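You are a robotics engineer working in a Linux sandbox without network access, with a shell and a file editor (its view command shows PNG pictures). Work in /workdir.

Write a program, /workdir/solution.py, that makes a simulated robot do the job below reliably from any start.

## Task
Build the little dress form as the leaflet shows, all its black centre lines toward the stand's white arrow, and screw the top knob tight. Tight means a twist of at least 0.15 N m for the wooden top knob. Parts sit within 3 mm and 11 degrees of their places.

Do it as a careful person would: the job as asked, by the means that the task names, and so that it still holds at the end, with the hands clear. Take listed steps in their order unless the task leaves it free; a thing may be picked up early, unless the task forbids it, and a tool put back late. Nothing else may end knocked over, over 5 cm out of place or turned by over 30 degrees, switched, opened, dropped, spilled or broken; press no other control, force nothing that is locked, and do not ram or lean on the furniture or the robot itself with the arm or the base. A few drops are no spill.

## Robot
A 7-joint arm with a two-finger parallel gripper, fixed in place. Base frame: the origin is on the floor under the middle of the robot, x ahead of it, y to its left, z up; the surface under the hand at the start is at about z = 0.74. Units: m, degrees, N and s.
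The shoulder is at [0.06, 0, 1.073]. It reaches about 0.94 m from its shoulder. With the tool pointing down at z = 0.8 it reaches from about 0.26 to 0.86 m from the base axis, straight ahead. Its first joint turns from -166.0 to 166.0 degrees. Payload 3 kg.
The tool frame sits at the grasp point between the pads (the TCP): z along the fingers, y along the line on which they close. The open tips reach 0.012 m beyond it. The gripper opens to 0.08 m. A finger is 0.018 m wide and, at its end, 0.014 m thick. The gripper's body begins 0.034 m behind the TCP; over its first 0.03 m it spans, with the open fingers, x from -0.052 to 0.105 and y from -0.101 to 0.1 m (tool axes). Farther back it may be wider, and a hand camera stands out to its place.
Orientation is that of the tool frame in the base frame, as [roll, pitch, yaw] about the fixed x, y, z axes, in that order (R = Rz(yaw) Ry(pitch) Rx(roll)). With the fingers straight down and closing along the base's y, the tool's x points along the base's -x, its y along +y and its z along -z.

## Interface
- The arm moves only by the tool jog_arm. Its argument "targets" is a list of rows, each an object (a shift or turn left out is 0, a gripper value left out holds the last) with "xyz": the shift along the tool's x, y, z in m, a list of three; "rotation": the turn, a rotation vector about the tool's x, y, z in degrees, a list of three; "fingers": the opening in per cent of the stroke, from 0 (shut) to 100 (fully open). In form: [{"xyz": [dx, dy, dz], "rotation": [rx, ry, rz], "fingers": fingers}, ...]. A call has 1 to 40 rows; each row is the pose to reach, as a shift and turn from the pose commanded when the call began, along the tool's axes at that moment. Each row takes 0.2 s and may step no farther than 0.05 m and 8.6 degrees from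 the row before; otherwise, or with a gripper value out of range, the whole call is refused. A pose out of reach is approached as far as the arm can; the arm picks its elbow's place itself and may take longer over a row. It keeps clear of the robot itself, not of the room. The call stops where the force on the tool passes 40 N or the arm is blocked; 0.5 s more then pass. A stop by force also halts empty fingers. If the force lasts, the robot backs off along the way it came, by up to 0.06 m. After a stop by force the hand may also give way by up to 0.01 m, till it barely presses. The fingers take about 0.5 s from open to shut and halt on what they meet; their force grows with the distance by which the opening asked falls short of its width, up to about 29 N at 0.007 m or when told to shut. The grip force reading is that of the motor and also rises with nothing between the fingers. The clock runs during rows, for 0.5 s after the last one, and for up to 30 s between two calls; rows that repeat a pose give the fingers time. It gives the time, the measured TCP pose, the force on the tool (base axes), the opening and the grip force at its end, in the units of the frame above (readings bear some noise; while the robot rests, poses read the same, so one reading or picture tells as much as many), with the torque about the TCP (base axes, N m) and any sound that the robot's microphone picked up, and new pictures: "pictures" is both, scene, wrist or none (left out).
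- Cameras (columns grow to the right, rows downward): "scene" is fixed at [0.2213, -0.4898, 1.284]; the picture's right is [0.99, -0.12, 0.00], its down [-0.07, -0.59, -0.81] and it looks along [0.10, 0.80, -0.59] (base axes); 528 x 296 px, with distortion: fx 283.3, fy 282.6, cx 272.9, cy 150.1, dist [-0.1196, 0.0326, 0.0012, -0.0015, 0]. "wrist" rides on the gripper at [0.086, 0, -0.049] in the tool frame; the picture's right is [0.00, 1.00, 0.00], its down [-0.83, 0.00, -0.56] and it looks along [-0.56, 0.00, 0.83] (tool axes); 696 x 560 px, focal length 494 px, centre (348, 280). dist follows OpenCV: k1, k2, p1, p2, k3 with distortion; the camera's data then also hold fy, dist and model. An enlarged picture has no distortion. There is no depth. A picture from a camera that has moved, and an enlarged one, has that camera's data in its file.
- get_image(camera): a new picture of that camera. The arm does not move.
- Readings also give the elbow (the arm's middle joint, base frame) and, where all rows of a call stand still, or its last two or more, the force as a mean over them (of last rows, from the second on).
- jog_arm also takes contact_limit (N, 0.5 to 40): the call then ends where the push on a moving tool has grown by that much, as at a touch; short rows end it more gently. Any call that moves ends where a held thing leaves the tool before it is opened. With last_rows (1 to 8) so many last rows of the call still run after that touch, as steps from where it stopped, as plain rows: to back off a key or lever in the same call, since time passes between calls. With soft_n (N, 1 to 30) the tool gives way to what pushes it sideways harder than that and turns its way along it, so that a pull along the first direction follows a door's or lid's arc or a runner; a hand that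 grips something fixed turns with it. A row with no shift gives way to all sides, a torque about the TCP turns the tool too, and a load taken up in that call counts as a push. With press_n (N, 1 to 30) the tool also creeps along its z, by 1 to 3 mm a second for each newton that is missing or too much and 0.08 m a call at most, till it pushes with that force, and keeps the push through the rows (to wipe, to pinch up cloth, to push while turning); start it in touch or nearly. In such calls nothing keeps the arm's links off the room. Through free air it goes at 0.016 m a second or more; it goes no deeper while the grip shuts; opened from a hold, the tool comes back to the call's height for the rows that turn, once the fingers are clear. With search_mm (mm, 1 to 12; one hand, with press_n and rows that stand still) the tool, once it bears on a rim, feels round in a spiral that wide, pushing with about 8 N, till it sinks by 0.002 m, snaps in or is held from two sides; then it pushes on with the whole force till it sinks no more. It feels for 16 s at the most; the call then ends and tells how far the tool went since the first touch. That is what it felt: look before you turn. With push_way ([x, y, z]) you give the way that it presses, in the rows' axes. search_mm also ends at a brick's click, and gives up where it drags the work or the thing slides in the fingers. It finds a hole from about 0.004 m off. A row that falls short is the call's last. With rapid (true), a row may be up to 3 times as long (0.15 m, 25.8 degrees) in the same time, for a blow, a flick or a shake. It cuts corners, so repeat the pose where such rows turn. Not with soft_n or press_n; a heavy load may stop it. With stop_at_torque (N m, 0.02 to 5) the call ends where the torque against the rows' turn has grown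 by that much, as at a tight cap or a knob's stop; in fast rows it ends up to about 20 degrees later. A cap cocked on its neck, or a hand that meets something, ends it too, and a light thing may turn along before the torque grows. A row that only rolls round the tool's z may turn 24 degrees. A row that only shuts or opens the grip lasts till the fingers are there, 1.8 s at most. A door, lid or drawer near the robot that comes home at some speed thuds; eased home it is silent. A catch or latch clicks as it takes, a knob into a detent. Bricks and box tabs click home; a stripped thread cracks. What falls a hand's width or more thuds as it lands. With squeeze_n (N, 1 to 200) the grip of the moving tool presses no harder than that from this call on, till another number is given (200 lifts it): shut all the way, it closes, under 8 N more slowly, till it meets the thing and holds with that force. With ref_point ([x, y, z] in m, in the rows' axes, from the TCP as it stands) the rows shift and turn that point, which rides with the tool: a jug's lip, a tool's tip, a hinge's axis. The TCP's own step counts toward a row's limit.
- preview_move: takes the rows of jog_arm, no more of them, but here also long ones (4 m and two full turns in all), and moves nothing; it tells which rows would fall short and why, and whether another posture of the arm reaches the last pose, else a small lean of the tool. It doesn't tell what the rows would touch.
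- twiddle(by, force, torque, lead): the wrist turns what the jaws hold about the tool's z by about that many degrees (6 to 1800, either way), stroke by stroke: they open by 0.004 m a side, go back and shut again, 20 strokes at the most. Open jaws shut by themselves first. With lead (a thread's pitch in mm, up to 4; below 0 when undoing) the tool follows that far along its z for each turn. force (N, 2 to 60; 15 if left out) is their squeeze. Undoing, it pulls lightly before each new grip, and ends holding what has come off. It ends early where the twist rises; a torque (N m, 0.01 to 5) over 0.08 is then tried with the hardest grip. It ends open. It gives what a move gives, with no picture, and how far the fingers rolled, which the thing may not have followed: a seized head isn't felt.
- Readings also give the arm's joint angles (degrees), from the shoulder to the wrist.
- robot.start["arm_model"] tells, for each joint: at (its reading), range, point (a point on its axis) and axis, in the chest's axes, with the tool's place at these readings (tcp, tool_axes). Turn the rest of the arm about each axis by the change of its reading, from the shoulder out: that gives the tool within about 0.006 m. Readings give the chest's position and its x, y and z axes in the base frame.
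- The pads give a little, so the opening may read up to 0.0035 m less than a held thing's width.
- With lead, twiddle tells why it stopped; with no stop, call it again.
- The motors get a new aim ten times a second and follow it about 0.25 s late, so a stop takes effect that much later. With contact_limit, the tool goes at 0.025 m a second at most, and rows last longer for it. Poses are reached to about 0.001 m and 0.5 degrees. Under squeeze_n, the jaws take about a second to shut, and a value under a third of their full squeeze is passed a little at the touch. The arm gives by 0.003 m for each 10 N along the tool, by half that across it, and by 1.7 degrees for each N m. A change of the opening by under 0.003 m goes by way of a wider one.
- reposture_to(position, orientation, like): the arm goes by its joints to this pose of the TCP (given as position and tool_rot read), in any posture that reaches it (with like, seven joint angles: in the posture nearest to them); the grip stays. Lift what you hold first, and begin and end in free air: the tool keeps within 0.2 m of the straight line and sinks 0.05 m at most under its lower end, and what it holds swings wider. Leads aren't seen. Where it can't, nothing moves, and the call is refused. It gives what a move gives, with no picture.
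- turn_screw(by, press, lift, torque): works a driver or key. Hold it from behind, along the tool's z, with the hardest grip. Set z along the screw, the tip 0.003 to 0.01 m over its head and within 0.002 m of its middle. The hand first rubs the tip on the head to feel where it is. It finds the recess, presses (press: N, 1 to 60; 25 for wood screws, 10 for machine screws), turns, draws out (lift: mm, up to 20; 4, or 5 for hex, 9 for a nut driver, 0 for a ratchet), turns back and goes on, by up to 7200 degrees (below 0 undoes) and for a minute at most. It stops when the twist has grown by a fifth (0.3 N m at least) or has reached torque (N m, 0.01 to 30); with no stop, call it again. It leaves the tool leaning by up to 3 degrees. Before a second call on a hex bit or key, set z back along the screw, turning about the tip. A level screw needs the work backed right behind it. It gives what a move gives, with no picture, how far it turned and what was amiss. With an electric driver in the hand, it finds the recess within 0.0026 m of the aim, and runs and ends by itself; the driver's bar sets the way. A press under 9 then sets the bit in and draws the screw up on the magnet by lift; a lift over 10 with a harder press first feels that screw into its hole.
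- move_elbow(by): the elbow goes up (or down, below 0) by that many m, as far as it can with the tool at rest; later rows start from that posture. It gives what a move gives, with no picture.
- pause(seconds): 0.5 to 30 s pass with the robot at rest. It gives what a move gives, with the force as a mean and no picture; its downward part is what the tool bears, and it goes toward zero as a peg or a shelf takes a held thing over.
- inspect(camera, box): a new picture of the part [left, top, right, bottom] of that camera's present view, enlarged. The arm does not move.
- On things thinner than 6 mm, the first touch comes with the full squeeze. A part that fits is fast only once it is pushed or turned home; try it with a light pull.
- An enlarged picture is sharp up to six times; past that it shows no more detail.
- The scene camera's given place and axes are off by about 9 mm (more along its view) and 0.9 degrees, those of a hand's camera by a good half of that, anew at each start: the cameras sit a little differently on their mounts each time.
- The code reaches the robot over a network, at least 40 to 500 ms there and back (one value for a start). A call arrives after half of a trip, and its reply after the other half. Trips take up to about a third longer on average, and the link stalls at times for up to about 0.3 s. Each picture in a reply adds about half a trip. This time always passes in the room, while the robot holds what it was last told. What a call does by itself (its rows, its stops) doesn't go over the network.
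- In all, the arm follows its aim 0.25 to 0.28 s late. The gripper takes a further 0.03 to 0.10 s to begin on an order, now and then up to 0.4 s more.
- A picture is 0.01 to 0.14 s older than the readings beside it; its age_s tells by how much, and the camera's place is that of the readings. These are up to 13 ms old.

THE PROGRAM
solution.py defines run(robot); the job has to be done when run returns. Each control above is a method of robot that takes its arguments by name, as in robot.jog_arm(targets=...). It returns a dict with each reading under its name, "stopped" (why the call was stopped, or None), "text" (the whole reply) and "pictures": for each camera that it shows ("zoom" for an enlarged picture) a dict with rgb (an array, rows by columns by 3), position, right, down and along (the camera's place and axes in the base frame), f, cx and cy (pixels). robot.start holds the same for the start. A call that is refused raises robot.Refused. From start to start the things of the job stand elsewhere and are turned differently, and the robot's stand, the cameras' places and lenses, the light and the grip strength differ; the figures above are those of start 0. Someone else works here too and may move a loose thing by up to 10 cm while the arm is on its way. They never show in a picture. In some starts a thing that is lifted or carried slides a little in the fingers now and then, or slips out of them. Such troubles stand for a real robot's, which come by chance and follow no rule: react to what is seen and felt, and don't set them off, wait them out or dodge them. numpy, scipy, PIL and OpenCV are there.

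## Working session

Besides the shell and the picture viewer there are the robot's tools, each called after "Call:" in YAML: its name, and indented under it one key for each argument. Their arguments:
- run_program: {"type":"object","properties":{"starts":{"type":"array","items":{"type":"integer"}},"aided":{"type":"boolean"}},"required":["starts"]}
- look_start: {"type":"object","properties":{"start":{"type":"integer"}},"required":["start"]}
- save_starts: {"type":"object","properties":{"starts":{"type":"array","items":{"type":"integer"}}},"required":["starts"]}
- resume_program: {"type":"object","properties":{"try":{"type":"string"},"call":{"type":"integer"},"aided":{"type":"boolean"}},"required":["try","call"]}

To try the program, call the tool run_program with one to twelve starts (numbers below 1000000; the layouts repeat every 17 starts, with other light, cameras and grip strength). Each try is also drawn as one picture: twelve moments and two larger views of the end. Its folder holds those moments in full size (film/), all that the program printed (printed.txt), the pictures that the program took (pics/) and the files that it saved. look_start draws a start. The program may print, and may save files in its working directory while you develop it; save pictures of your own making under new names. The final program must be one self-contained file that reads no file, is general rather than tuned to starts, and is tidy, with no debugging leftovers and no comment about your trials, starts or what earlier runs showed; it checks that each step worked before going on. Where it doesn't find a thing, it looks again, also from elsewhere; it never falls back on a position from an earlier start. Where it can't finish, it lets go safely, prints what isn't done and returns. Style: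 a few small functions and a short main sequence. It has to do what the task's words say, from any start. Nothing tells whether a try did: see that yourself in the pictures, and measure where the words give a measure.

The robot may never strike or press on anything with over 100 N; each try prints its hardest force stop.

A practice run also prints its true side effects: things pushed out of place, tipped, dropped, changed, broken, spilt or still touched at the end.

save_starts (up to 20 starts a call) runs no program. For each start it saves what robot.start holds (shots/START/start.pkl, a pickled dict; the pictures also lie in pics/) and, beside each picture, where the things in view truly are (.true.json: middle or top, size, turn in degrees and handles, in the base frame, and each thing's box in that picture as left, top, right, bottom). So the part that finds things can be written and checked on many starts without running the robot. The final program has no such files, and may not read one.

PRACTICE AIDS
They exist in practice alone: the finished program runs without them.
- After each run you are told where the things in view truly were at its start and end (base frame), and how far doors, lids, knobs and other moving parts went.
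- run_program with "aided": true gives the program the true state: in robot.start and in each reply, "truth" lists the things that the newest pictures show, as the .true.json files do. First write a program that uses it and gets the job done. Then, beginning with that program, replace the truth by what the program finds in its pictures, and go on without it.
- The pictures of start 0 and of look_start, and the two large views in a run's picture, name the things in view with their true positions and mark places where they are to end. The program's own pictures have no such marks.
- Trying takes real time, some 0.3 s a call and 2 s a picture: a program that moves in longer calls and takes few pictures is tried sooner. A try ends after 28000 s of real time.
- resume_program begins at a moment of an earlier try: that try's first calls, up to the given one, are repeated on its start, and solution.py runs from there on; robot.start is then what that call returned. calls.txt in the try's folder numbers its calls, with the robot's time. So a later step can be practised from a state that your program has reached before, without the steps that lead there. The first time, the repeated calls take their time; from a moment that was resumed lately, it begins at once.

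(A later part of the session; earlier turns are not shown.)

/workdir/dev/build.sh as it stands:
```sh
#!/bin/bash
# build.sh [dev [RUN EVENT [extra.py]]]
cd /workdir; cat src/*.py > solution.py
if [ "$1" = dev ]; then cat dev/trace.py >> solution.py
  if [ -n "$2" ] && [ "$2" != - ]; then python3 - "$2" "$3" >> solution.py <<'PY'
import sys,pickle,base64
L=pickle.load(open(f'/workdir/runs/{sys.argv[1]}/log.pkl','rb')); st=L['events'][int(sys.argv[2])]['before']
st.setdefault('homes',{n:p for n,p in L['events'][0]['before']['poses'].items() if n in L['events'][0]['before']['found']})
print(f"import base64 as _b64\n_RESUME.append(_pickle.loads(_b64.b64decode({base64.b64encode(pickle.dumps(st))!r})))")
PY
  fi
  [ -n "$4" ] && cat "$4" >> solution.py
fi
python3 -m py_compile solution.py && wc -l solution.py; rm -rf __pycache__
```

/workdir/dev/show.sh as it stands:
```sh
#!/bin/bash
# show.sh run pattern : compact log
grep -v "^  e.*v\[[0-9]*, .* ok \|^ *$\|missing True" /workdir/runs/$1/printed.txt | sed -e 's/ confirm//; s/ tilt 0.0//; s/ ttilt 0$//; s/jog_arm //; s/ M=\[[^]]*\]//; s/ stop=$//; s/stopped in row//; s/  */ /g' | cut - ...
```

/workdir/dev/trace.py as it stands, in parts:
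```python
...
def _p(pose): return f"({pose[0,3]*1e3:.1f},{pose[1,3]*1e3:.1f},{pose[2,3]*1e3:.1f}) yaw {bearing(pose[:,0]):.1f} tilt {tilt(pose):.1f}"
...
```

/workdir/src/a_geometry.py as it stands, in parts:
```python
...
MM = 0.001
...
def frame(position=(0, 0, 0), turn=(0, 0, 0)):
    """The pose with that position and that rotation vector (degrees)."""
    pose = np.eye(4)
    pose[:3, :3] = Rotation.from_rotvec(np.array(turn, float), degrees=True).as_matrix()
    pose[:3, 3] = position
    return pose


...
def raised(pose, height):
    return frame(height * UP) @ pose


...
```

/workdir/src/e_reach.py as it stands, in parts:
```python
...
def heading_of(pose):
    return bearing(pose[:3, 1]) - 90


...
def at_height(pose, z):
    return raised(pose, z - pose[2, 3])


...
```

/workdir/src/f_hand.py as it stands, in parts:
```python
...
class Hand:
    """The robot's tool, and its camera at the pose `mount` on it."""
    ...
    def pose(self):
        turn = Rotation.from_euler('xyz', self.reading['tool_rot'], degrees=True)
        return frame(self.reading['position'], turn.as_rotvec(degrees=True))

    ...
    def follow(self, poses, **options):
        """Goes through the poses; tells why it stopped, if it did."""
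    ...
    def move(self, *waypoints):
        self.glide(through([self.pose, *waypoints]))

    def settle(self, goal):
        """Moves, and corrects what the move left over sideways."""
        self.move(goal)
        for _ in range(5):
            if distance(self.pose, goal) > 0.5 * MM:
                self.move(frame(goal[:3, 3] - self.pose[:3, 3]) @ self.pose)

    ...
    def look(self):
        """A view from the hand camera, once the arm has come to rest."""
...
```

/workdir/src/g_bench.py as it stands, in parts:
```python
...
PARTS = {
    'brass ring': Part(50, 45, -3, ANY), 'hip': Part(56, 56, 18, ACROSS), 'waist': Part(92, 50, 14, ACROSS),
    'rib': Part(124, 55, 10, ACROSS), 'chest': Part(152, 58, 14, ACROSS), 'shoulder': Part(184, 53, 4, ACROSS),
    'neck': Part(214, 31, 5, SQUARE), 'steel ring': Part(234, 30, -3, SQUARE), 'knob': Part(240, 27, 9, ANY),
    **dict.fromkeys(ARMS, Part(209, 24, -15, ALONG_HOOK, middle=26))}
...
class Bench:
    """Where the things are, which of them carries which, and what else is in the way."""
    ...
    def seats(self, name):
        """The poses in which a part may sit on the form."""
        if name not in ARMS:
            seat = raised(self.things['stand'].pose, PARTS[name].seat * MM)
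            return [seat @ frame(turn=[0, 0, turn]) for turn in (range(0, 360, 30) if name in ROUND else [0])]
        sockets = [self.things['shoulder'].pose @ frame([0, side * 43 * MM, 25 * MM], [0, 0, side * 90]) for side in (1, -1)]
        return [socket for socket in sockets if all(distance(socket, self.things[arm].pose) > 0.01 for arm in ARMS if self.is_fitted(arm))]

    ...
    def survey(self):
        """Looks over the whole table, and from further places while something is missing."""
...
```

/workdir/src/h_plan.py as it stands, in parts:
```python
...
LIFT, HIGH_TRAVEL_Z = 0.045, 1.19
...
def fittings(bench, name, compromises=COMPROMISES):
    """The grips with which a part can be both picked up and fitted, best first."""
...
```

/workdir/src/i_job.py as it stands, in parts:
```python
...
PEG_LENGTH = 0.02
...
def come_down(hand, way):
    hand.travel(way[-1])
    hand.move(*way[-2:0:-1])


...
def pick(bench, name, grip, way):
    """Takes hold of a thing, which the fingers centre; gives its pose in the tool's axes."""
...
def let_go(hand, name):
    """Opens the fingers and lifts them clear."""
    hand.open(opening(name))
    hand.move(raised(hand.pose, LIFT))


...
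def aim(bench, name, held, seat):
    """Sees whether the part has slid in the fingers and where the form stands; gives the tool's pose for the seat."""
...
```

Call:
run_program:
  starts: [54,57,58,60,63,64,65,66]
  aided: true

```text
start 54: the program ran to its end; ended at 1220 s after 647 calls; force stops 0; side effects: none; picture: runs/023_start54/film.png
truly, at the start (base frame, m): form stand middle [0.48, 0.41, 0.864], turned 41.0 degrees; brass seat ring middle [0.455, 0.252, 0.751], turned 135.0 degrees; hip section middle [0.391, 0.187, 0.758], turned -64.0 degrees; waist section middle [0.528, 0.044, 0.756], turned 7.0 degrees; rib section middle [0.302, 0.356, 0.754], turned -30.0 degrees; chest section middle [0.661, 0.155, 0.756], turned -85.0 degrees; shoulder section middle [0.372, 0.487, 0.755], turned 56.0 degrees; neck section middle [0.149, 0.645, 0.75], turned -66.0 degrees; steel neck ring middle [0.505, 0.203, 0.751], turned 135.0 degrees; padded arm middle [0.741, 0.232, 0.835], turned -47.0 degrees; padded arm middle [0.699, 0.277, 0.835], turned 133.0 degrees; wooden top knob middle [0.147, 0.459, 0.755], turned -71.0 degrees; ring rest middle [0.478, 0.229, 0.744], turned -45.0 degrees
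truly, at the end (base frame, m): form stand middle [0.48, 0.41, 0.864], turned 41.0 degrees; hip section middle [0.48, 0.41, 0.814], turned 41.0 degrees; waist section middle [0.48, 0.41, 0.848], turned 40.0 degrees; rib section middle [0.48, 0.41, 0.878], turned 40.0 degrees; chest section middle [0.48, 0.41, 0.908], turned 39.0 degrees; shoulder section middle [0.48, 0.41, 0.938], turned 38.0 degrees; neck section middle [0.48, 0.41, 0.963], turned 37.0 degrees; steel neck ring middle [0.48, 0.41, 0.976], turned -25.0 degrees; padded arm middle [0.742, 0.232, 0.835], turned -47.0 degrees; padded arm middle [0.709, 0.279, 0.856], turned 145.0 degrees; wooden top knob middle [0.48, 0.41, 0.995], turned -61.0 degrees

start 57: the program ran to its end; ended at 1478 s after 601 calls; force stops 0; side effects: none; picture: runs/023_start57/film.png
truly, at the start (base frame, m): form stand middle [0.555, 0.48, 0.864], turned -116.0 degrees; brass seat ring middle [0.505, 0.279, 0.751], turned 115.0 degrees; hip section middle [0.354, 0.464, 0.758], turned 142.0 degrees; waist section middle [0.32, 0.341, 0.756], turned 122.0 degrees; rib section middle [0.142, 0.646, 0.754], turned -92.0 degrees; chest section middle [0.747, 0.18, 0.756], turned 101.0 degrees; shoulder section middle [0.367, 0.579, 0.755], turned -45.0 degrees; neck section middle [0.297, 0.664, 0.75], turned 138.0 degrees; steel neck ring middle [0.534, 0.215, 0.751], turned 115.0 degrees; padded arm middle [0.698, 0.352, 0.835], turned -59.0 degrees; padded arm middle [0.666, 0.405, 0.835], turned 121.0 degrees; wooden top knob middle [0.385, 0.284, 0.755], turned -99.0 degrees; ring rest middle [0.519, 0.25, 0.744], turned -65.0 degrees; arm rest middle [0.682, 0.379, 0.82], turned -59.0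 degrees
truly, at the end (base frame, m): form stand middle [0.555, 0.479, 0.864], turned -116.0 degrees; hip section middle [0.556, 0.48, 0.814], turned -117.0 degrees; waist section middle [0.556, 0.48, 0.848], turned -117.0 degrees; rib section middle [0.555, 0.48, 0.878], turned -117.0 degrees; chest section middle [0.555, 0.48, 0.908], turned -117.0 degrees; shoulder section middle [0.555, 0.48, 0.938], turned -117.0 degrees; neck section middle [0.555, 0.479, 0.963], turned -119.0 degrees; steel neck ring middle [0.555, 0.479, 0.976], turned -30.0 degrees; padded arm middle [0.698, 0.352, 0.835], turned -59.0 degrees; padded arm middle [0.53, 0.429, 0.891], turned -117.0 degrees; wooden top knob middle [0.555, 0.479, 0.995], turned -5.0 degrees

start 58: the program ran to its end; ended at 1044 s after 355 calls; force stops 0; side effects: none; picture: runs/023_start58/film.png
truly, at the start (base frame, m): form stand middle [0.472, 0.108, 0.864], turned -156.0 degrees; brass seat ring middle [0.591, 0.221, 0.751], turned 125.0 degrees; hip section middle [0.335, 0.365, 0.758], turned 176.0 degrees; waist section middle [0.607, 0.019, 0.756], turned -31.0 degrees; rib section middle [0.511, 0.334, 0.754], turned -103.0 degrees; chest section middle [0.783, 0.081, 0.756], turned -154.0 degrees; shoulder section middle [0.374, 0.512, 0.755], turned -114.0 degrees; neck section middle [0.313, 0.255, 0.75], turned -2.0 degrees; steel neck ring middle [0.631, 0.163, 0.751], turned 125.0 degrees; padded arm middle [0.793, 0.226, 0.835], turned -15.0 degrees; padded arm middle [0.733, 0.243, 0.835], turned 165.0 degrees; wooden top knob middle [0.223, 0.393, 0.755], turned -128.0 degrees; dress form leaflet middle [0.484, 0.678, 0.873], turned -43.0 degrees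; yellow fly weight middle [0.166, 0.668, 0.753], turned 135.0 degrees; thick washer middle [0.091, 0.6, 0.755], turned -45.0 degrees; yellow fly weight middle [0.223, 0.725, 0.753], turned 135.0 degrees
truly, at the end (base frame, m): form stand middle [0.472, 0.107, 0.864], turned -156.0 degrees; hip section middle [0.472, 0.108, 0.814], turned -157.0 degrees; waist section middle [0.472, 0.107, 0.848], turned -157.0 degrees; rib section middle [0.472, 0.107, 0.878], turned -157.0 degrees; chest section middle [0.472, 0.108, 0.907], turned -158.0 degrees; shoulder section middle [0.472, 0.107, 0.938], turned -158.0 degrees; neck section middle [0.472, 0.107, 0.963], turned -160.0 degrees; steel neck ring middle [0.471, 0.107, 0.976], turned -132.0 degrees; padded arm middle [0.793, 0.226, 0.835], turned -15.0 degrees; padded arm middle [0.419, 0.085, 0.884], turned -158.0 degrees; wooden top knob middle [0.472, 0.107, 0.995], turned -80.0 degrees

start 60: the program ran to its end; ended at 508 s after 241 calls; force stops 0; side effects: none; picture: runs/023_start60/film.png
truly, at the start (base frame, m): form stand middle [0.537, 0.347, 0.864], turned 56.0 degrees; brass seat ring middle [0.489, 0.159, 0.751], turned 115.0 degrees; hip section middle [0.393, 0.24, 0.758], turned 5.0 degrees; waist section middle [0.652, -0.016, 0.756], turned -102.0 degrees; rib section middle [0.136, 0.486, 0.754], turned 60.0 degrees; chest section middle [0.707, 0.125, 0.756], turned 0.0 degrees; shoulder section middle [0.463, 0.501, 0.755], turned -47.0 degrees; neck section middle [0.313, 0.443, 0.75], turned -136.0 degrees; steel neck ring middle [0.518, 0.095, 0.751], turned 115.0 degrees; padded arm middle [0.801, 0.23, 0.835], turned -8.0 degrees; padded arm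 middle [0.74, 0.239, 0.835], turned 172.0 degrees; wooden top knob middle [0.447, 0.067, 0.755], turned -41.0 degrees; ring rest middle [0.502, 0.129, 0.744], turned -65.0 degrees
truly, at the end (base frame, m): form stand middle [0.537, 0.347, 0.864], turned 56.0 degrees; hip section middle [0.537, 0.347, 0.814], turned 57.0 degrees; waist section middle [0.537, 0.347, 0.848], turned 57.0 degrees; rib section middle [0.537, 0.347, 0.878], turned 56.0 degrees; chest section middle [0.707, 0.125, 0.756], turned 0.0 degrees; shoulder section middle [0.463, 0.501, 0.755], turned -47.0 degrees; neck section middle [0.313, 0.443, 0.75], turned -136.0 degrees; steel neck ring middle [0.518, 0.095, 0.751], turned 115.0 degrees; padded arm middle [0.801, 0.23, 0.835], turned -8.0 degrees; padded arm middle [0.74, 0.239, 0.835], turned 172.0 degrees; wooden top knob middle [0.447, 0.067, 0.755], turned -41.0 degrees; arm rest middle [0.77, 0.234, 0.82], turned -8.0 degrees; ring rest middle [0.502, 0.129, 0.744], turned -65.0 degrees

start 63: the program ran to its end; ended at 1000 s after 430 calls; force stops 0; side effects: none; picture: runs/023_start63/film.png
truly, at the start (base frame, m): form stand middle [0.33, 0.518, 0.864], turned -118.0 degrees; brass seat ring middle [0.388, 0.385, 0.751], turned 146.0 degrees; hip section middle [0.181, 0.65, 0.758], turned 52.0 degrees; waist section middle [0.685, 0.431, 0.756], turned 115.0 degrees; rib section middle [0.021, 0.647, 0.754], turned 177.0 degrees; chest section middle [0.486, 0.182, 0.756], turned -129.0 degrees; shoulder section middle [0.219, 0.757, 0.755], turned 131.0 degrees; neck section middle [0.241, 0.421, 0.75], turned 69.0 degrees; steel neck ring middle [0.446, 0.346, 0.751], turned 146.0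 degrees; padded arm middle [0.534, 0.446, 0.835], turned -81.0 degrees; padded arm middle [0.524, 0.508, 0.835], turned 99.0 degrees; wooden top knob middle [0.375, 0.241, 0.755], turned 1.0 degrees; ring rest middle [0.415, 0.367, 0.744], turned -34.0 degrees
truly, at the end (base frame, m): form stand middle [0.331, 0.518, 0.864], turned -117.0 degrees; hip section middle [0.331, 0.518, 0.814], turned -118.0 degrees; waist section middle [0.331, 0.518, 0.848], turned -118.0 degrees; chest section middle [0.331, 0.518, 0.907], turned -119.0 degrees; shoulder section middle [0.33, 0.519, 0.938], turned -119.0 degrees; neck section middle [0.33, 0.518, 0.963], turned -119.0 degrees; steel neck ring middle [0.33, 0.519, 0.976], turned -91.0 degrees; padded arm middle [0.534, 0.446, 0.835], turned -81.0 degrees; padded arm middle [0.304, 0.47, 0.895], turned -119.0 degrees; wooden top knob middle [0.331, 0.518, 0.995], turned -151.0 degrees

start 64: the program ran to its end; ended at 1022 s after 422 calls; force stops 0; side effects: none; picture: runs/023_start64/film.png
truly, at the start (base frame, m): form stand middle [0.501, 0.534, 0.864], turned -64.0 degrees; brass seat ring middle [0.421, 0.425, 0.751], turned 139.0 degrees; hip section middle [0.157, 0.719, 0.758], turned -26.0 degrees; waist section middle [0.341, 0.344, 0.756], turned -99.0 degrees; rib section middle [0.248, 0.575, 0.754], turned 170.0 degrees; chest section middle [0.727, 0.327, 0.756], turned -137.0 degrees; shoulder section middle [0.283, 0.448, 0.755], turned -135.0 degrees; neck section middle [0.203, 0.492, 0.75], turned 58.0 degrees; steel neck ring middle [0.474, 0.379, 0.751], turned 139.0 degrees; padded arm middle [0.678, 0.444, 0.835], turned -36.0 degrees; padded arm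 middle [0.628, 0.48, 0.835], turned 144.0 degrees; wooden top knob middle [0.096, 0.53, 0.755], turned -108.0 degrees; ring rest middle [0.445, 0.404, 0.744], turned -41.0 degrees
truly, at the end (base frame, m): form stand middle [0.501, 0.534, 0.864], turned -64.0 degrees; hip section middle [0.501, 0.534, 0.814], turned 115.0 degrees; waist section middle [0.501, 0.534, 0.848], turned -63.0 degrees; rib section middle [0.501, 0.534, 0.878], turned -65.0 degrees; chest section middle [0.501, 0.534, 0.908], turned -67.0 degrees; shoulder section middle [0.501, 0.534, 0.938], turned -67.0 degrees; neck section middle [0.501, 0.534, 0.963], turned -69.0 degrees; steel neck ring middle [0.501, 0.534, 0.976], turned -12.0 degrees; padded arm middle [0.479, 0.587, 0.884], turned 113.0 degrees; padded arm middle [0.523, 0.48, 0.884], turned -67.0 degrees; wooden top knob middle [0.501, 0.534, 0.995], turned -68.0 degrees; arm rest middle [0.653, 0.462, 0.82], turned -36.0 degrees; ring rest middle [0.446, 0.404, 0.744], turned -41.0 degrees; dress form leaflet middle [0.359, 0.842, 0.873], turned -40.0 degrees

start 65: the program ran to its end; ended at 1256 s after 602 calls; force stops 0; side effects: none; picture: runs/023_start65/film.png
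truly, at the start (base frame, m): form stand middle [0.58, 0.298, 0.864], turned 66.0 degrees; brass seat ring middle [0.647, 0.168, 0.751], turned 112.0 degrees; hip section middle [0.343, 0.529, 0.758], turned 66.0 degrees; waist section middle [0.489, 0.452, 0.756], turned 146.0 degrees; rib section middle [0.216, 0.406, 0.754], turned -162.0 degrees; chest section middle [0.596, 0.042, 0.756], turned 162.0 degrees; shoulder section middle [0.441, 0.221, 0.755], turned 140.0 degrees; neck section middle [0.3, 0.349, 0.75], turned -147.0 degrees; steel neck ring middle [0.674, 0.103, 0.751], turned 112.0 degrees; padded arm middle [0.843, 0.127, 0.835], turned -78.0 degrees; padded arm middle [0.83, 0.188, 0.835], turned 102.0 degrees; wooden top knob middle [0.259, 0.594, 0.755], turned -14.0 degrees; ring rest middle [0.66, 0.138, 0.744], turned -68.0 degrees
truly, at the end (base frame, m): form stand middle [0.58, 0.298, 0.864], turned 66.0 degrees; hip section middle [0.58, 0.297, 0.814], turned 64.0 degrees; waist section middle [0.58, 0.298, 0.848], turned 64.0 degrees; rib section middle [0.58, 0.298, 0.878], turned 63.0 degrees; chest section middle [0.58, 0.298, 0.908], turned 63.0 degrees; shoulder section middle [0.58, 0.298, 0.938], turned 62.0 degrees; neck section middle [0.58, 0.298, 0.963], turned 61.0 degrees; steel neck ring middle [0.579, 0.298, 0.976], turned -31.0 degrees; padded arm middle [0.603, 0.345, 0.898], turned 63.0 degrees; padded arm middle [0.553, 0.246, 0.884], turned -118.0 degrees; wooden top knob middle [0.58, 0.298, 0.995], turned 25.0 degrees

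start 66: the program ran to its end; ended at 993 s after 403 calls; force stops 0; side effects: none; picture: runs/023_start66/film.png
truly, at the start (base frame, m): form stand middle [0.436, 0.54, 0.864], turned -137.0 degrees; brass seat ring middle [0.516, 0.319, 0.751], turned 136.0 degrees; hip section middle [0.37, 0.397, 0.758], turned -137.0 degrees; waist section middle [0.449, 0.213, 0.756], turned -118.0 degrees; rib section middle [0.181, 0.512, 0.754], turned 40.0 degrees; chest section middle [0.584, 0.47, 0.756], turned 148.0 degrees; shoulder section middle [0.343, 0.66, 0.755], turned -54.0 degrees; neck section middle [0.248, 0.611, 0.75], turned 118.0 degrees; steel neck ring middle [0.566, 0.27, 0.751], turned 136.0 degrees; padded arm middle [0.754, 0.282, 0.835], turned -68.0 degrees; padded arm middle [0.73, 0.339, 0.835], turned 112.0 degrees; wooden top knob middle [0.249, 0.4, 0.755], turned -124.0 degrees; ring rest middle [0.539, 0.296, 0.744], turned -44.0 degrees
truly, at the end (base frame, m): form stand middle [0.436, 0.54, 0.864], turned -137.0 degrees; hip section middle [0.436, 0.54, 0.814], turned -138.0 degrees; waist section middle [0.436, 0.539, 0.848], turned -138.0 degrees; rib section middle [0.436, 0.54, 0.878], turned -140.0 degrees; chest section middle [0.436, 0.54, 0.907], turned -139.0 degrees; shoulder section middle [0.436, 0.54, 0.938], turned -139.0 degrees; neck section middle [0.436, 0.54, 0.963], turned -141.0 degrees; steel neck ring middle [0.437, 0.54, 0.976], turned -23.0 degrees; padded arm middle [0.393, 0.502, 0.884], turned -139.0 degrees; padded arm middle [0.48, 0.577, 0.884], turned 41.0 degrees; wooden top knob middle [0.436, 0.54, 0.995], turned 76.0 degrees; dress form leaflet middle [0.429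, 0.807, 0.873], turned -44.0 degrees; ring rest middle [0.539, 0.296, 0.744], turned -44.0 degrees
```

```bash
cd /workdir; for s in 54 57 58 60 63 64 65 66; do echo "== $s"; grep -v "^ " runs/023_start$s/printed.txt | cut -c1-170; grep -c "left the tool" runs/023_start$s/printed.txt;  done; dev/show.sh 023_start58 | awk '/first arm/{f=1} f' | head -30
```

```text
== 54
waist: the waist is no longer where it was
first arm: its peg does not find the hole
first arm: it, or the stand, is not to be seen
Not done: first arm, second arm.
0
== 57
rib: it does not go onto the post
chest: it does not go onto the post
first arm: the stand is no longer where it was
first arm: it does not sit in its place
first arm: it, or the stand, is not to be seen
Not done: first arm, second arm.
0
== 58
first arm: it does not sit in its place
first arm: it, or the stand, is not to be seen
Not done: first arm, second arm.
0
== 60
chest: the chest is no longer where it was
chest: the chest is no longer where it was
chest: the chest is no longer where it was
chest: the chest is no longer where it was
Not done: chest, shoulder, neck, steel ring, knob, first arm, second arm.
0
== 63
steel ring: it does not sit in its place
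first arm: it does not sit in its place
first arm: it, or the stand, is not to be seen
Not done: first arm, second arm.
0
== 64
second arm: the stand is no longer where it was
The dress form is built.
0
== 65
second arm: its peg does not find the hole
second arm: it does not sit in its place
second arm: it, or the stand, is not to be seen
Not done: second arm.
0
== 66
The dress form is built.
0
 e58 #270 first arm v[45] ok 0.73 (747.2,238.9,900.0) yaw 164.7 tilt 2.2 step [ 0.1 0. -0. ] [-0. 0. -0.3] | err [ 0.6 -0.4] dz -0.0 dyaw -0.3 ttilt 3
 e59 #272 arm rest v[46] ok 0.60 (763.4,234.3,740.0) yaw 165.0 step [0.2 0.3 0. ] [ 0. 0. -0.] | err [ 0.4 -0.7] dz 0.0 dyaw -180.0
 e60 #272 first arm v[46] ok 0.67 (746.7,238.7,900.0) yaw 164.7 tilt 2.3 step [0.2 0. 0. ] [-0.1 0.1 -0.1] | err [ 0.3 -0.4] dz -0.0 dyaw -0.3 ttilt 3
 #277 t=830 {'contact_limit': 4} p=[722.0, 246.1, 899.1] F=[-0.5, 0.4, 0.5] gap=0.04 j7=44.4
 #279 t=833 {} p=[721.2, 245.1, 897.2] F=[-1.6, 0.1, 0.0] gap=0.023 j7=44.8
 e61 #283 first arm v[47] ok 0.54 (433.5,92.9,994.4) yaw -155.2 tilt 0.3 step [ 0. -1.2 0.2] [0. 0.2 2.6] | err [0.1 0.9] dz 0.4 dyaw 0.8
 e62 #283 stand v[47] ok 0.63 (472.5,107.5,740.0) yaw 112.3 step [-0. -0.7 0. ] [ 0. 0. -0.] | err [0.5 0.5] dz 0.0 dyaw -1.7
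 #286 t=849 {'contact_limit': 3} p=[408.1, 81.5, 948.6] F=[0.5, -0.7, 0.0] gap=0.023 j7=-6.5
 e63 #291 stand v[48] ok 0.56 (471.9,107.4,740.0) yaw 112.7 step [ 0.1 -0.1 0. ] [0. 0. 0.4] | err [-0.1 0.4] dz 0.0 dyaw -1.3
 e64 #291 first arm v[48] ok 0.73 (432.6,91.0,938.0) yaw -158.3 tilt 2.2 step [ -0. -0. -11.] [-0. 0. -1.1] | err [0.5 0.8] dz -11.0 dyaw -0.3 ttilt 2
 e66 #299 first arm v[49, 50, 51] NO 0.43 (432.4,90.8,947.8) yaw -157.5 tilt 2.2 step [-0.1 0.2 -1.2] [ 0. -0. -0.1] | err [0.4 0.3] dz -1.2 dyaw 0.5 ttilt 2
first arm: it does not sit in its place
 e71 #328 first arm v[58, 59, 60] NO 0.20 (747.4,239.0,900.0) yaw 169.4 tilt 2.2 step [0. 0. 0.] [0.1 0. 4.2] | err [-59.5 15.3] dz -0.0 dyaw -175.6 ttilt 3
 e73 #328 first arm v[58, 59, 60] NO 0.40 (432.5,90.9,947.5) yaw -157.8 step [-0.1 0.1 -1.5] [ 0. 0. -0.4] | err [-1.9 -0.4] dz -1.5 dyaw 0.2 ttilt 2
 e75 #328 first arm v[58, 59, 60] NO 0.09 (511.6,124.1,945.0) yaw 23.5 step [-0. 0. -4.] [ 0. -0. 0.8] | err [107.9 45.7] dz -4.0 dyaw -178.5 ttilt 2
 missing False
 e77 #341 first arm v[62, 63, 64] NO 0.19 (747.2,239.0,900.0) yaw 169.7 tilt 2.2 step [0.1 0. 0. ] [ 0.1 -0. 4.6] | err [-59.7 15.2] dz -0.0 dyaw -175.3 ttilt 3
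 e79 #341 first arm v[62, 63, 64] NO 0.37 (432.3,90.8,947.9) yaw -158.0 step [-0.1 0. -1.1] [ 0. -0. -0.5] | err [-2.1 -0.5] dz -1.1 dyaw 0.0 ttilt 2
 e81 #341 first arm v[62, 63, 64] NO 0.09 (511.5,124.1,944.8) yaw 24.5 tilt 0.1 step [-0. 0. -4.2] [0. 0. 1.6] | err [107.6 46.1] dz -4.2 dyaw -177.5 ttilt 2
 missing False
 e83 #353 first arm v[66, 67, 68] NO 0.15 (747.2,238.9,900.0) yaw 168.9 tilt 2.3 step [0. 0. 0.] [0.1 0.1 3.7] | err [-59.6 15.3] dz -0.0 dyaw -176.1 ttilt 3
 e85 #353 first arm v[66, 67, 68] NO 0.35 (432.3,90.8,947.9) yaw -158.0 step [-0.1 0. -1.1] [ 0. -0. -0.5] | err [-2.1 -0.4] dz -1.1 dyaw -0.0 ttilt 2
 e87 #353 first arm v[66, 67, 68] NO 0.10 (511.5,123.8,944.8) yaw 23.0 step [-0. -0. -4.2] [ 0. -0. 0.2] | err [107.8 45.3] dz -4.2 dyaw -179.0 ttilt 2
 missing False
 mount [-0.62 -0.27 -4.69] [-0.49 -0.27 0.56] 17 views [0.82, 0.57, 0.75]
 e88 survey 26s table (734.5,-238.3,740.0) yaw 45.1 [0.589 1.576]
first arm: it, or the stand, is not to be seen
Not done: first arm, second arm.
```

```bash
cd /workdir; for s in 57 63 65 54 64; do echo "== $s"; dev/show.sh 023_start$s | awk '/first arm/{f=1} f' | grep -v "arm rest v\|missing\|contact_limit': 4\|v\[[0-9]*, [0-9]*, [0-9]*\] NO 0.[012]\|mount\|survey" | sed 's/gap=[0-9.]* j7=[-0-9.]*//; s/{.contact_limit.: 3}//; s/ t=[0-9]*//' | cut -c1-165 | head -34; done
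```

```text
== 57
 e85 #436 first arm v[73] ok 0.79 (672.5,394.3,900.0) yaw 122.1 tilt 2.2 step [ 0.2 -0. -0. ] [-0. -0. 0.1] | err [-1. 1.3] dz -0.0 dyaw 1.1 ttilt 3
 e87 #438 first arm v[74] ok 0.52 (673.0,393.7,900.0) yaw 121.2 tilt 2.1 step [-0. -0. -0.] [ 0.1 -0. 0.1] | err [-0.4 0.7] dz -0.0 dyaw 0.2 ttilt 3
 #446 {} p=[659.2, 416.5, 896.6] F=[-0.2, 1.3, 0.3] 
 e88 #450 first arm v[75] ok 0.39 (575.1,518.2,995.0) yaw 60.5 tilt 1.8 step [-0.1 0.5 0.5] [ 0.9 -1.6 -1.1] | err [0.6 2.7] dz 1.0 dyaw 0.5 ttilt 1
 e89 #450 stand v[75] NO 0.35 (555.1,479.4,740.0) yaw 152.8 step [0.2 0.3 0. ] [0. 0. 0.5] | err [0.1 0.4] dz 0.0 dyaw -1.2
 #461  p=[660.0, 415.9, 897.9] F=[-0.8, 1.5, 0.8]  stop= 1: contact
first arm: the stand is no longer where it was
 e97 #497 first arm v[85] ok 0.79 (672.6,394.3,900.0) yaw 121.1 tilt 2.4 step [ 0.2 -0. 0. ] [-0.1 -0. -0.3] | err [-0.5 1.2] dz -0.0 dyaw 0.1 ttilt 3
 e99 #499 first arm v[86] ok 0.66 (672.4,394.1,900.0) yaw 120.5 tilt 2.3 step [ 0.1 -0.1 0. ] [-0. -0.1 0.2] | err [-0.7 1.2] dz -0.0 dyaw -0.5 ttilt 3
 #509 {} p=[659.0, 416.8, 897.2] F=[-0.5, 0.2, -0.1] 
 e100 #514 first arm v[87] ok 0.41 (535.7,441.0,995.3) yaw -116.7 tilt 2.9 step [ 0.1 -0.5 0.5] [1.1 2.1 1.1] | err [1.7 0.5] dz 0.3 dyaw -0.7 ttilt 1
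 e101 #514 stand v[87] ok 0.38 (555.6,478.9,740.0) yaw 151.9 step [-0.4 0.5 0. ] [ 0. 0. -0.4] | err [ 0.6 -0.1] dz 0.0 dyaw -2.1
 #519  p=[522.9, 418.1, 968.1] F=[-0.3, -0.3, -0.5]  stop= 1: contact
 #522  p=[523.8, 418.7, 969.7] F=[-0.5, 0.0, -0.1]  stop= 1: contact
 #527  p=[523.0, 419.4, 968.1] F=[-0.1, -0.5, 2.1]  stop= 1: contact
 #531  p=[521.9, 418.7, 967.3] F=[0.1, -1.3, 0.1]  stop= 1: contact
 #535  p=[522.8, 418.0, 952.2] F=[1.1, 0.9, -2.1]  stop= 1: contact
 e102 #540 stand v[88] ok 0.58 (554.9,479.1,740.0) yaw 152.2 step [0.3 0.7 0. ] [ 0. 0. -0.1] | err [-0.1 0.1] dz 0.0 dyaw -1.8
 e103 #540 first arm v[88] ok 0.67 (534.7,440.9,955.9) yaw -117.5 tilt 2.2 step [0. 0.1 6.9] [ 0. -0. 0.4] | err [-1.8 -0.7] dz -0.1 dyaw -0.5 ttilt 4
first arm: it does not sit in its place
first arm: it, or the stand, is not to be seen
Not done: first arm, second arm.
== 63
 e73 #329 first arm v[60] ok 0.71 (526.3,494.4,900.0) yaw 99.1 tilt 2.2 step [0.3 0. 0. ] [-0.1 -0. 0.3] | err [0.1 0.3] dz -0.0 dyaw 0.1 ttilt 3
 e75 #331 first arm v[61] ok 0.57 (526.4,494.0,900.0) yaw 98.9 tilt 2.1 step [ 0.2 -0. -0. ] [ 0. -0.1 -0.2] | err [0.3 0.1] dz -0.0 dyaw -0.1 ttilt 3
 #340 {} p=[522.0, 520.0, 897.6] F=[-1.0, 0.8, 0.0] 
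 e76 #345 first arm v[62] ok 0.56 (312.2,480.0,992.6) yaw -117.4 tilt 1.1 step [ 0. -0.7 -2.1] [0. 1.5 1.4] | err [0.3 1.3] dz -2.4 dyaw -0.4
 e77 #345 stand v[62] ok 0.53 (330.6,518.5,740.0) yaw 151.4 step [-0.1 -0.3 0. ] [0. 0. 0.1] | err [-0.4 0.5] dz 0.0 dyaw -1.6
 #350  p=[296.9, 457.5, 962.3] F=[0.3, 0.1, 0.0]  stop= 1: contact
 #358  p=[298.2, 457.9, 969.6] F=[-0.6, -2.1, 0.5]  stop= 1: contact
 #364  p=[296.6, 458.8, 966.9] F=[-1.3, -1.2, -0.1]  stop= 1: contact
 #372  p=[297.1, 457.4, 957.9] F=[-0.4, -1.0, 0.0]  stop= 1: contact
 e78 #377 stand v[63] ok 0.54 (330.5,518.6,740.0) yaw 151.1 step [ 0. -0.3 0. ] [ 0. 0. -0.2] | err [-0.5 0.6] dz 0.0 dyaw -1.9
 e79 #377 first arm v[63] ok 0.46 (309.4,480.5,961.2) yaw -119.3 tilt 2.2 step [ 0. -0. 12.2] [ 0. 0. -0.4] | err [-1.5 -1.8] dz 0.2 dyaw -0.3 ttilt 5
first arm: it does not sit in its place
 e88 #411 first arm v[71, 72, 73] NO 0.40 (309.5,480.3,960.1) yaw -119.1 tilt 0.1 step [ 0.3 -0.2 11.1] [ 0.1 0.1 -0.5] | err [-2.5 -4.1] dz -0.9 dyaw -0.1 ttilt 5
 e94 #419 first arm v[74, 75, 76] NO 0.40 (309.4,480.3,960.0) yaw -119.3 tilt 0.2 step [ 0.4 -0.2 11. ] [ 0.1 0.1 -0.7] | err [-2.5 -4.1] dz -1.0 dyaw -0.3 ttilt 5
 e100 #428 first arm v[77, 78, 79] NO 0.42 (309.4,480.2,960.1) yaw -119.4 tilt 0.3 step [ 0.4 -0.4 11.1] [ 0.2 0.2 -0.9] | err [-2.4 -4.2] dz -0.9 dyaw -0.4 ttilt 5
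first arm: it, or the stand, is not to be seen
Not done: first arm, second arm.
== 65
 e73 #329 first arm v[59] ok 0.66 (833.0,174.5,900.0) yaw 101.8 tilt 2.2 step [0.3 0.1 0. ] [0. 0. 0.4] | err [0.1 0.3] dz -0.0 dyaw -0.2 ttilt 3
 e75 #331 first arm v[60] ok 0.59 (833.2,174.6,900.0) yaw 101.4 tilt 2.3 step [ 0.1 -0. 0. ] [ 0.2 0.1 -0.4] | err [0.2 0.2] dz -0.0 dyaw -0.6 ttilt 3
 #336 {} p=[828.4, 201.2, 898.0] F=[-0.5, 0.5, 0.5] 
 e76 #341 first arm v[61] ok 0.42 (559.8,260.8,994.6) yaw -116.9 tilt 1.2 step [ 0. -0.2 -1.2] [-0.2 0.6 0.3] | err [0.3 0.4] dz -1.4 dyaw 1.1 ttilt 1
 e77 #341 stand v[61] ok 0.58 (579.5,297.8,740.0) yaw -25.8 step [0.1 0.2 0. ] [0. 0. 1.8] | err [-0.5 -0.2] dz 0.0 dyaw -1.8
 #345  p=[547.7, 236.3, 949.6] F=[0.1, 1.2, -0.4] 
 e78 #350 stand v[62] ok 0.53 (579.5,297.7,740.0) yaw -27.0 step [0.1 0. 0. ] [0. 0. 0.6] | err [-0.5 -0.3] dz 0.0 dyaw -3.0
 e79 #350 first arm v[62] ok 0.56 (560.2,259.2,944.4) yaw -118.3 tilt 2.2 step [ 0.3 0.1 -4.6] [ 0. -0. -1.4] | err [ 0.4 -0.2] dz -4.6 dyaw -0.3 ttilt 2
 e83 #362 second arm v[66] ok 0.65 (839.7,140.5,900.0) yaw -78.1 tilt 2.2 step [ 0.3 -0.1 -0. ] [-0. 0. 0.9] | err [-0.4 -0.3] dz -0.0 dyaw -0.1 ttilt 3
 e85 #364 second arm v[67] ok 0.58 (840.0,140.1,900.0) yaw -77.5 tilt 2.2 step [0. 0.1 0. ] [-0.2 -0. 0.1] | err [-0.1 -0.6] dz -0.0 dyaw 0.5 ttilt 3
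 #374 {} p=[845.9, 115.1, 897.9] F=[0.3, 0.5, 0.8] 
 e86 #380 second arm v[68] ok 0.57 (602.1,335.3,992.8) yaw 64.2 tilt 1.6 step [-0. -0.6 0. ] [-0.4 -1.6 1.4] | err [1.8 1.5] dz -0.2 dyaw 1.2
 e87 #380 stand v[68] ok 0.55 (579.5,297.5,740.0) yaw -28.9 step [ 0. -0.4 0. ] [ 0. 0. -1.4] | err [-0.5 -0.5] dz 0.0 dyaw -4.9
 #382  p=[611.6, 359.2, 967.4] F=[0.5, -0.3, -0.5]  stop= 1: contact
 #387  p=[612.1, 359.7, 966.4] F=[0.0, -0.3, -0.3]  stop= 1: contact
 #390  p=[612.0, 360.5, 966.4] F=[0.6, 2.1, -0.1]  stop= 1: contact
 #394  p=[610.6, 359.3, 966.9] F=[1.0, 1.6, -0.6]  stop= 1: contact
 #397  p=[610.5, 358.2, 968.3] F=[0.8, 2.5, 0.6]  stop= 1: contact
 #400  p=[612.1, 358.1, 967.3] F=[0.7, 1.3, -0.9]  stop= 1: contact
 #406  p=[612.3, 358.7, 966.2] F=[-0.2, 0.2, 0.3]  stop= 1: contact
 #409  p=[612.5, 362.0, 968.0] F=[0.5, 0.3, -0.3]  stop= 1: contact
 #412  p=[610.9, 362.0, 967.0] F=[0.3, 0.2, 0.4]  stop= 1: contact
 #416  p=[609.9, 360.4, 964.9] F=[0.1, 0.6, 1.1]  stop= 1: contact
 #419  p=[609.7, 360.0, 965.1] F=[1.1, 2.0, -0.6]  stop= 1: contact
 #422  p=[609.3, 358.7, 966.9] F=[1.2, 2.3, -1.3]  stop= 1: contact
 #426  p=[609.5, 357.5, 968.1] F=[0.9, 2.8, -0.8]  stop= 1: contact
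 #429  p=[610.5, 356.8, 969.8] F=[0.8, 1.8, -1.0]  stop= 1: contact
 #435  p=[611.3, 357.5, 967.3] F=[1.9, 3.1, -1.6]  stop= 1: contact
 #441  p=[612.8, 357.5, 966.6] F=[0.1, -1.2, 0.0]  stop= 1: contact
 #444  p=[613.7, 358.3, 966.2] F=[-0.1, 0.0, -0.2]  stop= 1: contact
 #452  p=[612.9, 358.6, 965.1] F=[-0.3, 0.0, -0.4]  stop= 1: contact
 #460  p=[612.6, 360.6, 964.7] F=[-0.2, -0.1, 0.3]  stop= 1: contact
 #469  p=[846.3, 113.7, 901.1] F=[0.2, 1.1, -1.8]  stop= 1: contact
second arm: its peg does not find the hole
== 54
 e81 #361 first arm v[67] ok 0.76 (708.3,267.2,900.0) yaw 132.7 tilt 2.2 step [0.2 0.1 0. ] [-0. -0. -0.3] | err [-0.3 0.6] dz -0.0 dyaw -0.3 ttilt 3
 e83 #363 first arm v[68] ok 0.62 (708.3,267.0,900.0) yaw 133.4 tilt 2.3 step [-0. -0.1 0. ] [0.1 0.1 0.5] | err [-0.3 0.1] dz -0.0 dyaw 0.4 ttilt 3
 #369 {} p=[689.2, 286.1, 896.3] F=[0.3, 0.8, 0.5] 
 e84 #376 first arm v[69] ok 0.52 (511.8,436.0,993.0) yaw 37.7 step [ 0. 0.3 -1.4] [-0. 0. -0.7] | err [-1.1 0.2] dz -1.0 dyaw -2.3
 e85 #376 stand v[69] ok 0.61 (479.7,409.7,740.0) yaw -51.5 step [-0.1 -0.4 0. ] [0. 0. 0.3] | err [-0.3 -0.3] dz 0.0 dyaw -2.5
 #380  p=[534.4, 453.9, 957.2] F=[-0.4, 1.0, -0.1]  stop= 1: contact
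 #385  p=[535.9, 454.8, 968.0] F=[-0.6, 0.0, -0.6]  stop= 1: contact
 #393  p=[535.1, 454.7, 957.3] F=[-1.6, -3.2, 1.4]  stop= 1: contact
 #398  p=[533.7, 454.3, 965.8] F=[-0.9, -0.9, -1.3]  stop= 1: contact
 #402  p=[533.7, 453.7, 965.3] F=[2.2, 1.1, -0.4]  stop= 1: contact
 #407  p=[535.5, 453.0, 965.6] F=[0.8, -0.9, -0.8]  stop= 1: contact
 #415  p=[535.8, 453.1, 964.5] F=[0.3, 0.5, -0.3]  stop= 1: contact
 #418  p=[536.1, 455.7, 963.1] F=[-0.1, -0.1, 0.1]  stop= 1: contact
 #424  p=[535.2, 454.8, 962.6] F=[-0.2, 0.1, -1.0]  stop= 1: contact
 #430  p=[533.8, 455.1, 958.6] F=[0.2, 0.5, -1.3]  stop= 1: contact
 #436  p=[533.3, 454.8, 963.5] F=[-0.7, 1.0, -0.6]  stop= 1: contact
 #440  p=[532.8, 453.3, 966.3] F=[1.2, 1.8, -1.0]  stop= 1: contact
 #447  p=[533.5, 452.0, 966.6] F=[1.4, 0.7, -0.3]  stop= 1: contact
 #450  p=[534.2, 452.1, 966.0] F=[1.1, 0.6, -0.9]  stop= 1: contact
 #458  p=[535.9, 450.6, 966.4] F=[1.4, 0.2, -0.7]  stop= 1: contact
 #466  p=[536.9, 452.1, 964.5] F=[0.7, -0.6, -0.8]  stop= 1: contact
 #470  p=[538.3, 452.2, 963.5] F=[-0.6, -0.1, 1.1]  stop= 1: contact
 #478  p=[537.5, 453.0, 963.5] F=[-0.6, 0.4, 1.7]  stop= 1: contact
 #484  p=[536.8, 455.9, 963.2] F=[0.9, -0.2, -0.5]  stop= 1: contact
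 #498  p=[689.2, 287.8, 915.4] F=[-1.5, 0.8, -1.1]  stop= 1: contact
 #504  p=[689.8, 287.2, 914.6] F=[-1.3, 1.1, -0.2]  stop= 1: contact
 #508  p=[688.3, 287.2, 914.3] F=[-0.2, -0.1, 1.0]  stop= 1: contact
 #516  p=[687.7, 286.3, 914.2] F=[0.3, 0.2, 0.7]  stop= 1: contact
 #520  p=[688.2, 285.8, 914.5] F=[-1.3, 1.3, 0.0]  stop= 1: contact
 #524  p=[689.7, 284.8, 915.2] F=[0.4, 1.4, 1.0]  stop= 1: contact
 #528  p=[690.5, 286.1, 915.0] F=[-0.4, 0.2, -0.1]  stop= 1: contact
 #531  p=[690.5, 288.5, 914.4] F=[-1.3, 0.4, 0.8]  stop= 1: contact
 #539  p=[688.2, 288.3, 913.8] F=[0.0, 0.1, 0.0]  stop= 1: contact
 #545  p=[687.9, 288.0, 913.6] F=[0.2, -0.5, 0.6]  stop= 1: contact
== 64
 e58 #299 first arm v[44] ok 0.77 (639.0,471.8,900.0) yaw 144.1 tilt 2.2 step [-0. 0. 0.] [-0. 0. 0.1] | err [-0.5 0. ] dz 0.0 dyaw 0.1 ttilt 3
 e60 #301 first arm v[45] ok 0.65 (639.0,471.8,900.0) yaw 144.7 tilt 2.3 step [0.2 0. 0. ] [-0.2 0.1 0.4] | err [-0.3 -0. ] dz -0.0 dyaw 0.7 ttilt 3
 #307 {} p=[617.5, 487.2, 897.9] F=[-0.6, -0.4, 0.0] 
 e61 #312 first arm v[46] ok 0.57 (518.5,494.9,994.7) yaw -67.0 tilt 0.8 step [-0. -0.1 -0.3] [-0.3 -0.9 0.3] | err [-0.6 -1.1] dz -0.3 dyaw 1.0 ttilt 1
 e62 #312 stand v[46] ok 0.56 (501.0,533.4,740.0) yaw -155.2 step [0.4 0.3 0. ] [0. 0. 2.1] | err [ 0. -0.6] dz 0.0 dyaw -1.2
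 #315  p=[527.4, 469.8, 948.8] F=[-0.2, 0.1, 0.1] 
 e63 #320 stand v[47] ok 0.59 (501.0,533.6,740.0) yaw -157.4 step [0.3 0.1 0. ] [ 0. 0. -0.1] | err [ 0. -0.4] dz 0.0 dyaw -3.4
 e64 #320 first arm v[47] ok 0.58 (517.7,493.6,951.3) yaw -69.2 tilt 2.1 step [0.3 0. 2.4] [ 0. -0.1 -1.7] | err [-0.3 0.3] dz 2.3 dyaw -1.2 ttilt 2
 e66 #324 second arm v[48] ok 0.68 (666.9,451.5,900.0) yaw -36.5 tilt 2.2 step [ 0.1 0. -0. ] [-0.1 -0. 0.1] | err [ 0.3 -1. ] dz -0.0 dyaw -0.5 ttilt 3
 e68 #326 second arm v[49] ok 0.55 (666.8,451.4,900.0) yaw -36.3 tilt 2.1 step [0.1 0. 0. ] [-0.1 -0.1 -0.2] | err [ 0.2 -1.2] dz -0.0 dyaw -0.3 ttilt 3
 #332 {} p=[687.9, 436.0, 897.8] F=[0.6, 0.9, 1.0] 
 e69 #338 second arm v[50] ok 0.37 (484.0,573.6,992.9) yaw 113.0 tilt 0.2 step [-0. -0. 0.] [ 0.1 -0.2 0.1] | err [-0.4 1. ] dz -0.1 dyaw -0.0 ttilt 1
 e70 #338 stand v[50] NO 0.34 (501.3,533.6,740.0) yaw -156.8 step [-0.2 0.1 0. ] [0. 0. 0.6] | err [ 0.3 -0.4] dz 0.0 dyaw -2.8
 #351  p=[687.5, 436.9, 918.6] F=[2.0, -0.6, 0.7]  stop= 1: contact
 #354  p=[688.6, 436.5, 899.9] F=[-0.5, -0.7, 0.2] 
second arm: the stand is no longer where it was
 e78 #388 second arm v[58] ok 0.77 (666.6,451.2,900.0) yaw -35.2 tilt 1.9 step [ 0.2 0. -0. ] [-0. -0. -0.] | err [ 0.4 -0.2] dz -0.0 dyaw -0.2 ttilt 3
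 e80 #390 second arm v[59] ok 0.63 (667.1,451.1,900.0) yaw -35.2 tilt 1.8 step [ 0.2 -0.1 0. ] [ 0.1 -0.1 0.1] | err [ 1.1 -0.2] dz -0.0 dyaw -0.2 ttilt 3
 #395 {} p=[687.7, 435.9, 897.2] F=[-0.4, -0.8, 0.5] 
 e81 #400 second arm v[60] ok 0.36 (483.5,572.3,995.2) yaw 112.5 tilt 1.3 step [0. 0.2 0.4] [ 0.5 1. -0.6] | err [-0.3 0.3] dz 0.2 dyaw 0.5 ttilt 1
 e82 #400 stand v[60] ok 0.37 (500.7,533.6,740.0) yaw -157.4 step [ 0.6 -0.4 0. ] [ 0. 0. -0.3] | err [-0.3 -0.4] dz 0.0 dyaw -3.4
 #405  p=[474.1, 597.0, 949.3] F=[0.5, -0.1, -0.9]  stop= 1: contact
 e83 #410 stand v[61] ok 0.57 (500.9,533.7,740.0) yaw -157.1 step [ 0.3 -0.4 0. ] [0. 0. 0.] | err [-0.1 -0.3] dz 0.0 dyaw -3.1
 e84 #410 second arm v[61] NO 0.41 (484.3,573.4,948.0) yaw 112.5 tilt 2.2 step [ 0. -0. -1.] [ 0. -0. -0.3] | err [-0.1 -0.6] dz -1.0 dyaw -0.5 ttilt 2
The dress form is built.
```

```bash
cd /workdir; grep -n "^  e5[3-8]" runs/023_start58/printed.txt | cut -c1-120; cat > dev/x_peg.py <<'EOF'

def _arm():
    t = min([t for t in _TRUTH if t['name'] == 'padded arm'], key=lambda t: -t['centre'][2]); return t['centre'], t['yaw'], t['tilt']
def _run0(robot):
    bench = Bench(Hand(robot)); hand = bench.hand
    bench.survey(); name = 'first arm'
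    PARTS[name].fingertips = -28
    f = next(fittings(bench, name)); print('grip', _p(f.grip), heading_of(f.grip))
    held = pick(bench, name, f.grip, f.way_out)
    hand.move(raised(hand.pose, LIFT), *f.way_out[2:]); come_down(hand, f.way_in)
    goal = aim(bench, name, held, f.seat); S = bench.seats(name)[f.seat]
    for off in [(0, 0), (2, 0), (0, 2), (-2, 0), (0, -2), (2, 2), (-2.5, 2)]:
        hand.settle(raised(frame(S[:3, :2] @ np.array(off) * MM) @ goal, PEG_LENGTH + 3 * MM))
        hand.follow([hand.pose] * 3, press_n=4, search_mm=4, push_way=hand.down)
        d = (hand.pose[:3, 3] - goal[:3, 3]) @ S[:3, :3] / MM
        hand.look(); print('OFF', off, 'ended at', d.round(1), _arm())
        hand.move(at_height(hand.pose, goal[2, 3] + PEG_LENGTH + 5 * MM))
    hand.settle(raised(goal, PEG_LENGTH + 3 * MM)); hand.follow([hand.pose] * 3, press_n=4, search_mm=4, push_way=hand.down)
    let_go(hand, name); hand.look(); print(_arm())
EOF
dev/build.sh dev 023_start58 57 dev/x_peg.py
```

```text
88:  e53 #255 confirm knob v[43] ok 0.60 (471.8,107.9,1007.9) yaw 144.2 tilt 0.3 step [-0.  -0.   0.8] [-0. -0.  0.] | e
89:  e54 #255 confirm stand v[43] ok 0.55 (472.0,107.6,740.0) yaw 114.3 tilt 0.0 step [0.1 0.2 0. ] [ 0.   0.  -0.1] | e
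95:  e55 #267 confirm stand v[44] ok 0.57 (471.8,107.2,740.0) yaw 112.3 tilt 0.0 step [-0.2  0.5  0. ] [ 0.   0.  -2.1] 
96:  e56 #267 confirm knob v[44] ok 0.72 (472.0,107.3,976.4) yaw 142.3 tilt 0.0 step [-0.1 -0.1 -3.6] [ 0.  0. -0.] | er
97:  e57 #270 confirm arm rest v[45] ok 0.75 (763.7,234.5,740.0) yaw 165.0 tilt 0.0 step [-0.   0.1  0. ] [0.  0.  0.1] 
98:  e58 #270 confirm first arm v[45] ok 0.73 (747.2,238.9,900.0) yaw 164.7 tilt 2.2 step [ 0.1  0.  -0. ] [-0.   0.  -0
1393 solution.py
```

Call:
resume_program:
  try: "023_start58"
  call: 267
  aided: true

```text
start 58: the program ran to its end; ended at 1018 s after 88 calls; force stops 0; side effects: none; picture: runs/024_start58/film.png
truly, at the start (base frame, m): form stand middle [0.472, 0.108, 0.864], turned -156.0 degrees; brass seat ring middle [0.591, 0.221, 0.751], turned 125.0 degrees; hip section middle [0.335, 0.365, 0.758], turned 176.0 degrees; waist section middle [0.607, 0.019, 0.756], turned -31.0 degrees; rib section middle [0.511, 0.334, 0.754], turned -103.0 degrees; chest section middle [0.783, 0.081, 0.756], turned -154.0 degrees; shoulder section middle [0.374, 0.512, 0.755], turned -114.0 degrees; neck section middle [0.313, 0.255, 0.75], turned -2.0 degrees; steel neck ring middle [0.631, 0.163, 0.751], turned 125.0 degrees; padded arm middle [0.793, 0.226, 0.835], turned -15.0 degrees; padded arm middle [0.733, 0.243, 0.835], turned 165.0 degrees; wooden top knob middle [0.223, 0.393, 0.755], turned -128.0 degrees; dress form leaflet middle [0.484, 0.678, 0.873], turned -43.0 degrees; yellow fly weight middle [0.166, 0.668, 0.753], turned 135.0 degrees; thick washer middle [0.091, 0.6, 0.755], turned -45.0 degrees; yellow fly weight middle [0.223, 0.725, 0.753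], turned 135.0 degrees
truly, at the end (base frame, m): form stand middle [0.472, 0.107, 0.864], turned -156.0 degrees; hip section middle [0.472, 0.107, 0.814], turned -158.0 degrees; waist section middle [0.472, 0.107, 0.848], turned -158.0 degrees; rib section middle [0.472, 0.107, 0.878], turned -158.0 degrees; chest section middle [0.472, 0.107, 0.907], turned -159.0 degrees; shoulder section middle [0.472, 0.107, 0.938], turned -158.0 degrees; neck section middle [0.472, 0.107, 0.963], turned -160.0 degrees; steel neck ring middle [0.471, 0.107, 0.976], turned -132.0 degrees; padded arm middle [0.793, 0.227, 0.835], turned -15.0 degrees; padded arm middle [0.522, 0.128, 0.897], turned 22.0 degrees; wooden top knob middle [0.472, 0.107, 0.995], turned -80.0 degrees; ring rest middle [0.609, 0.194, 0.744], turned -55.0 degrees; arm rest middle [0.763, 0.235, 0.82], turned -15.0 degrees
```

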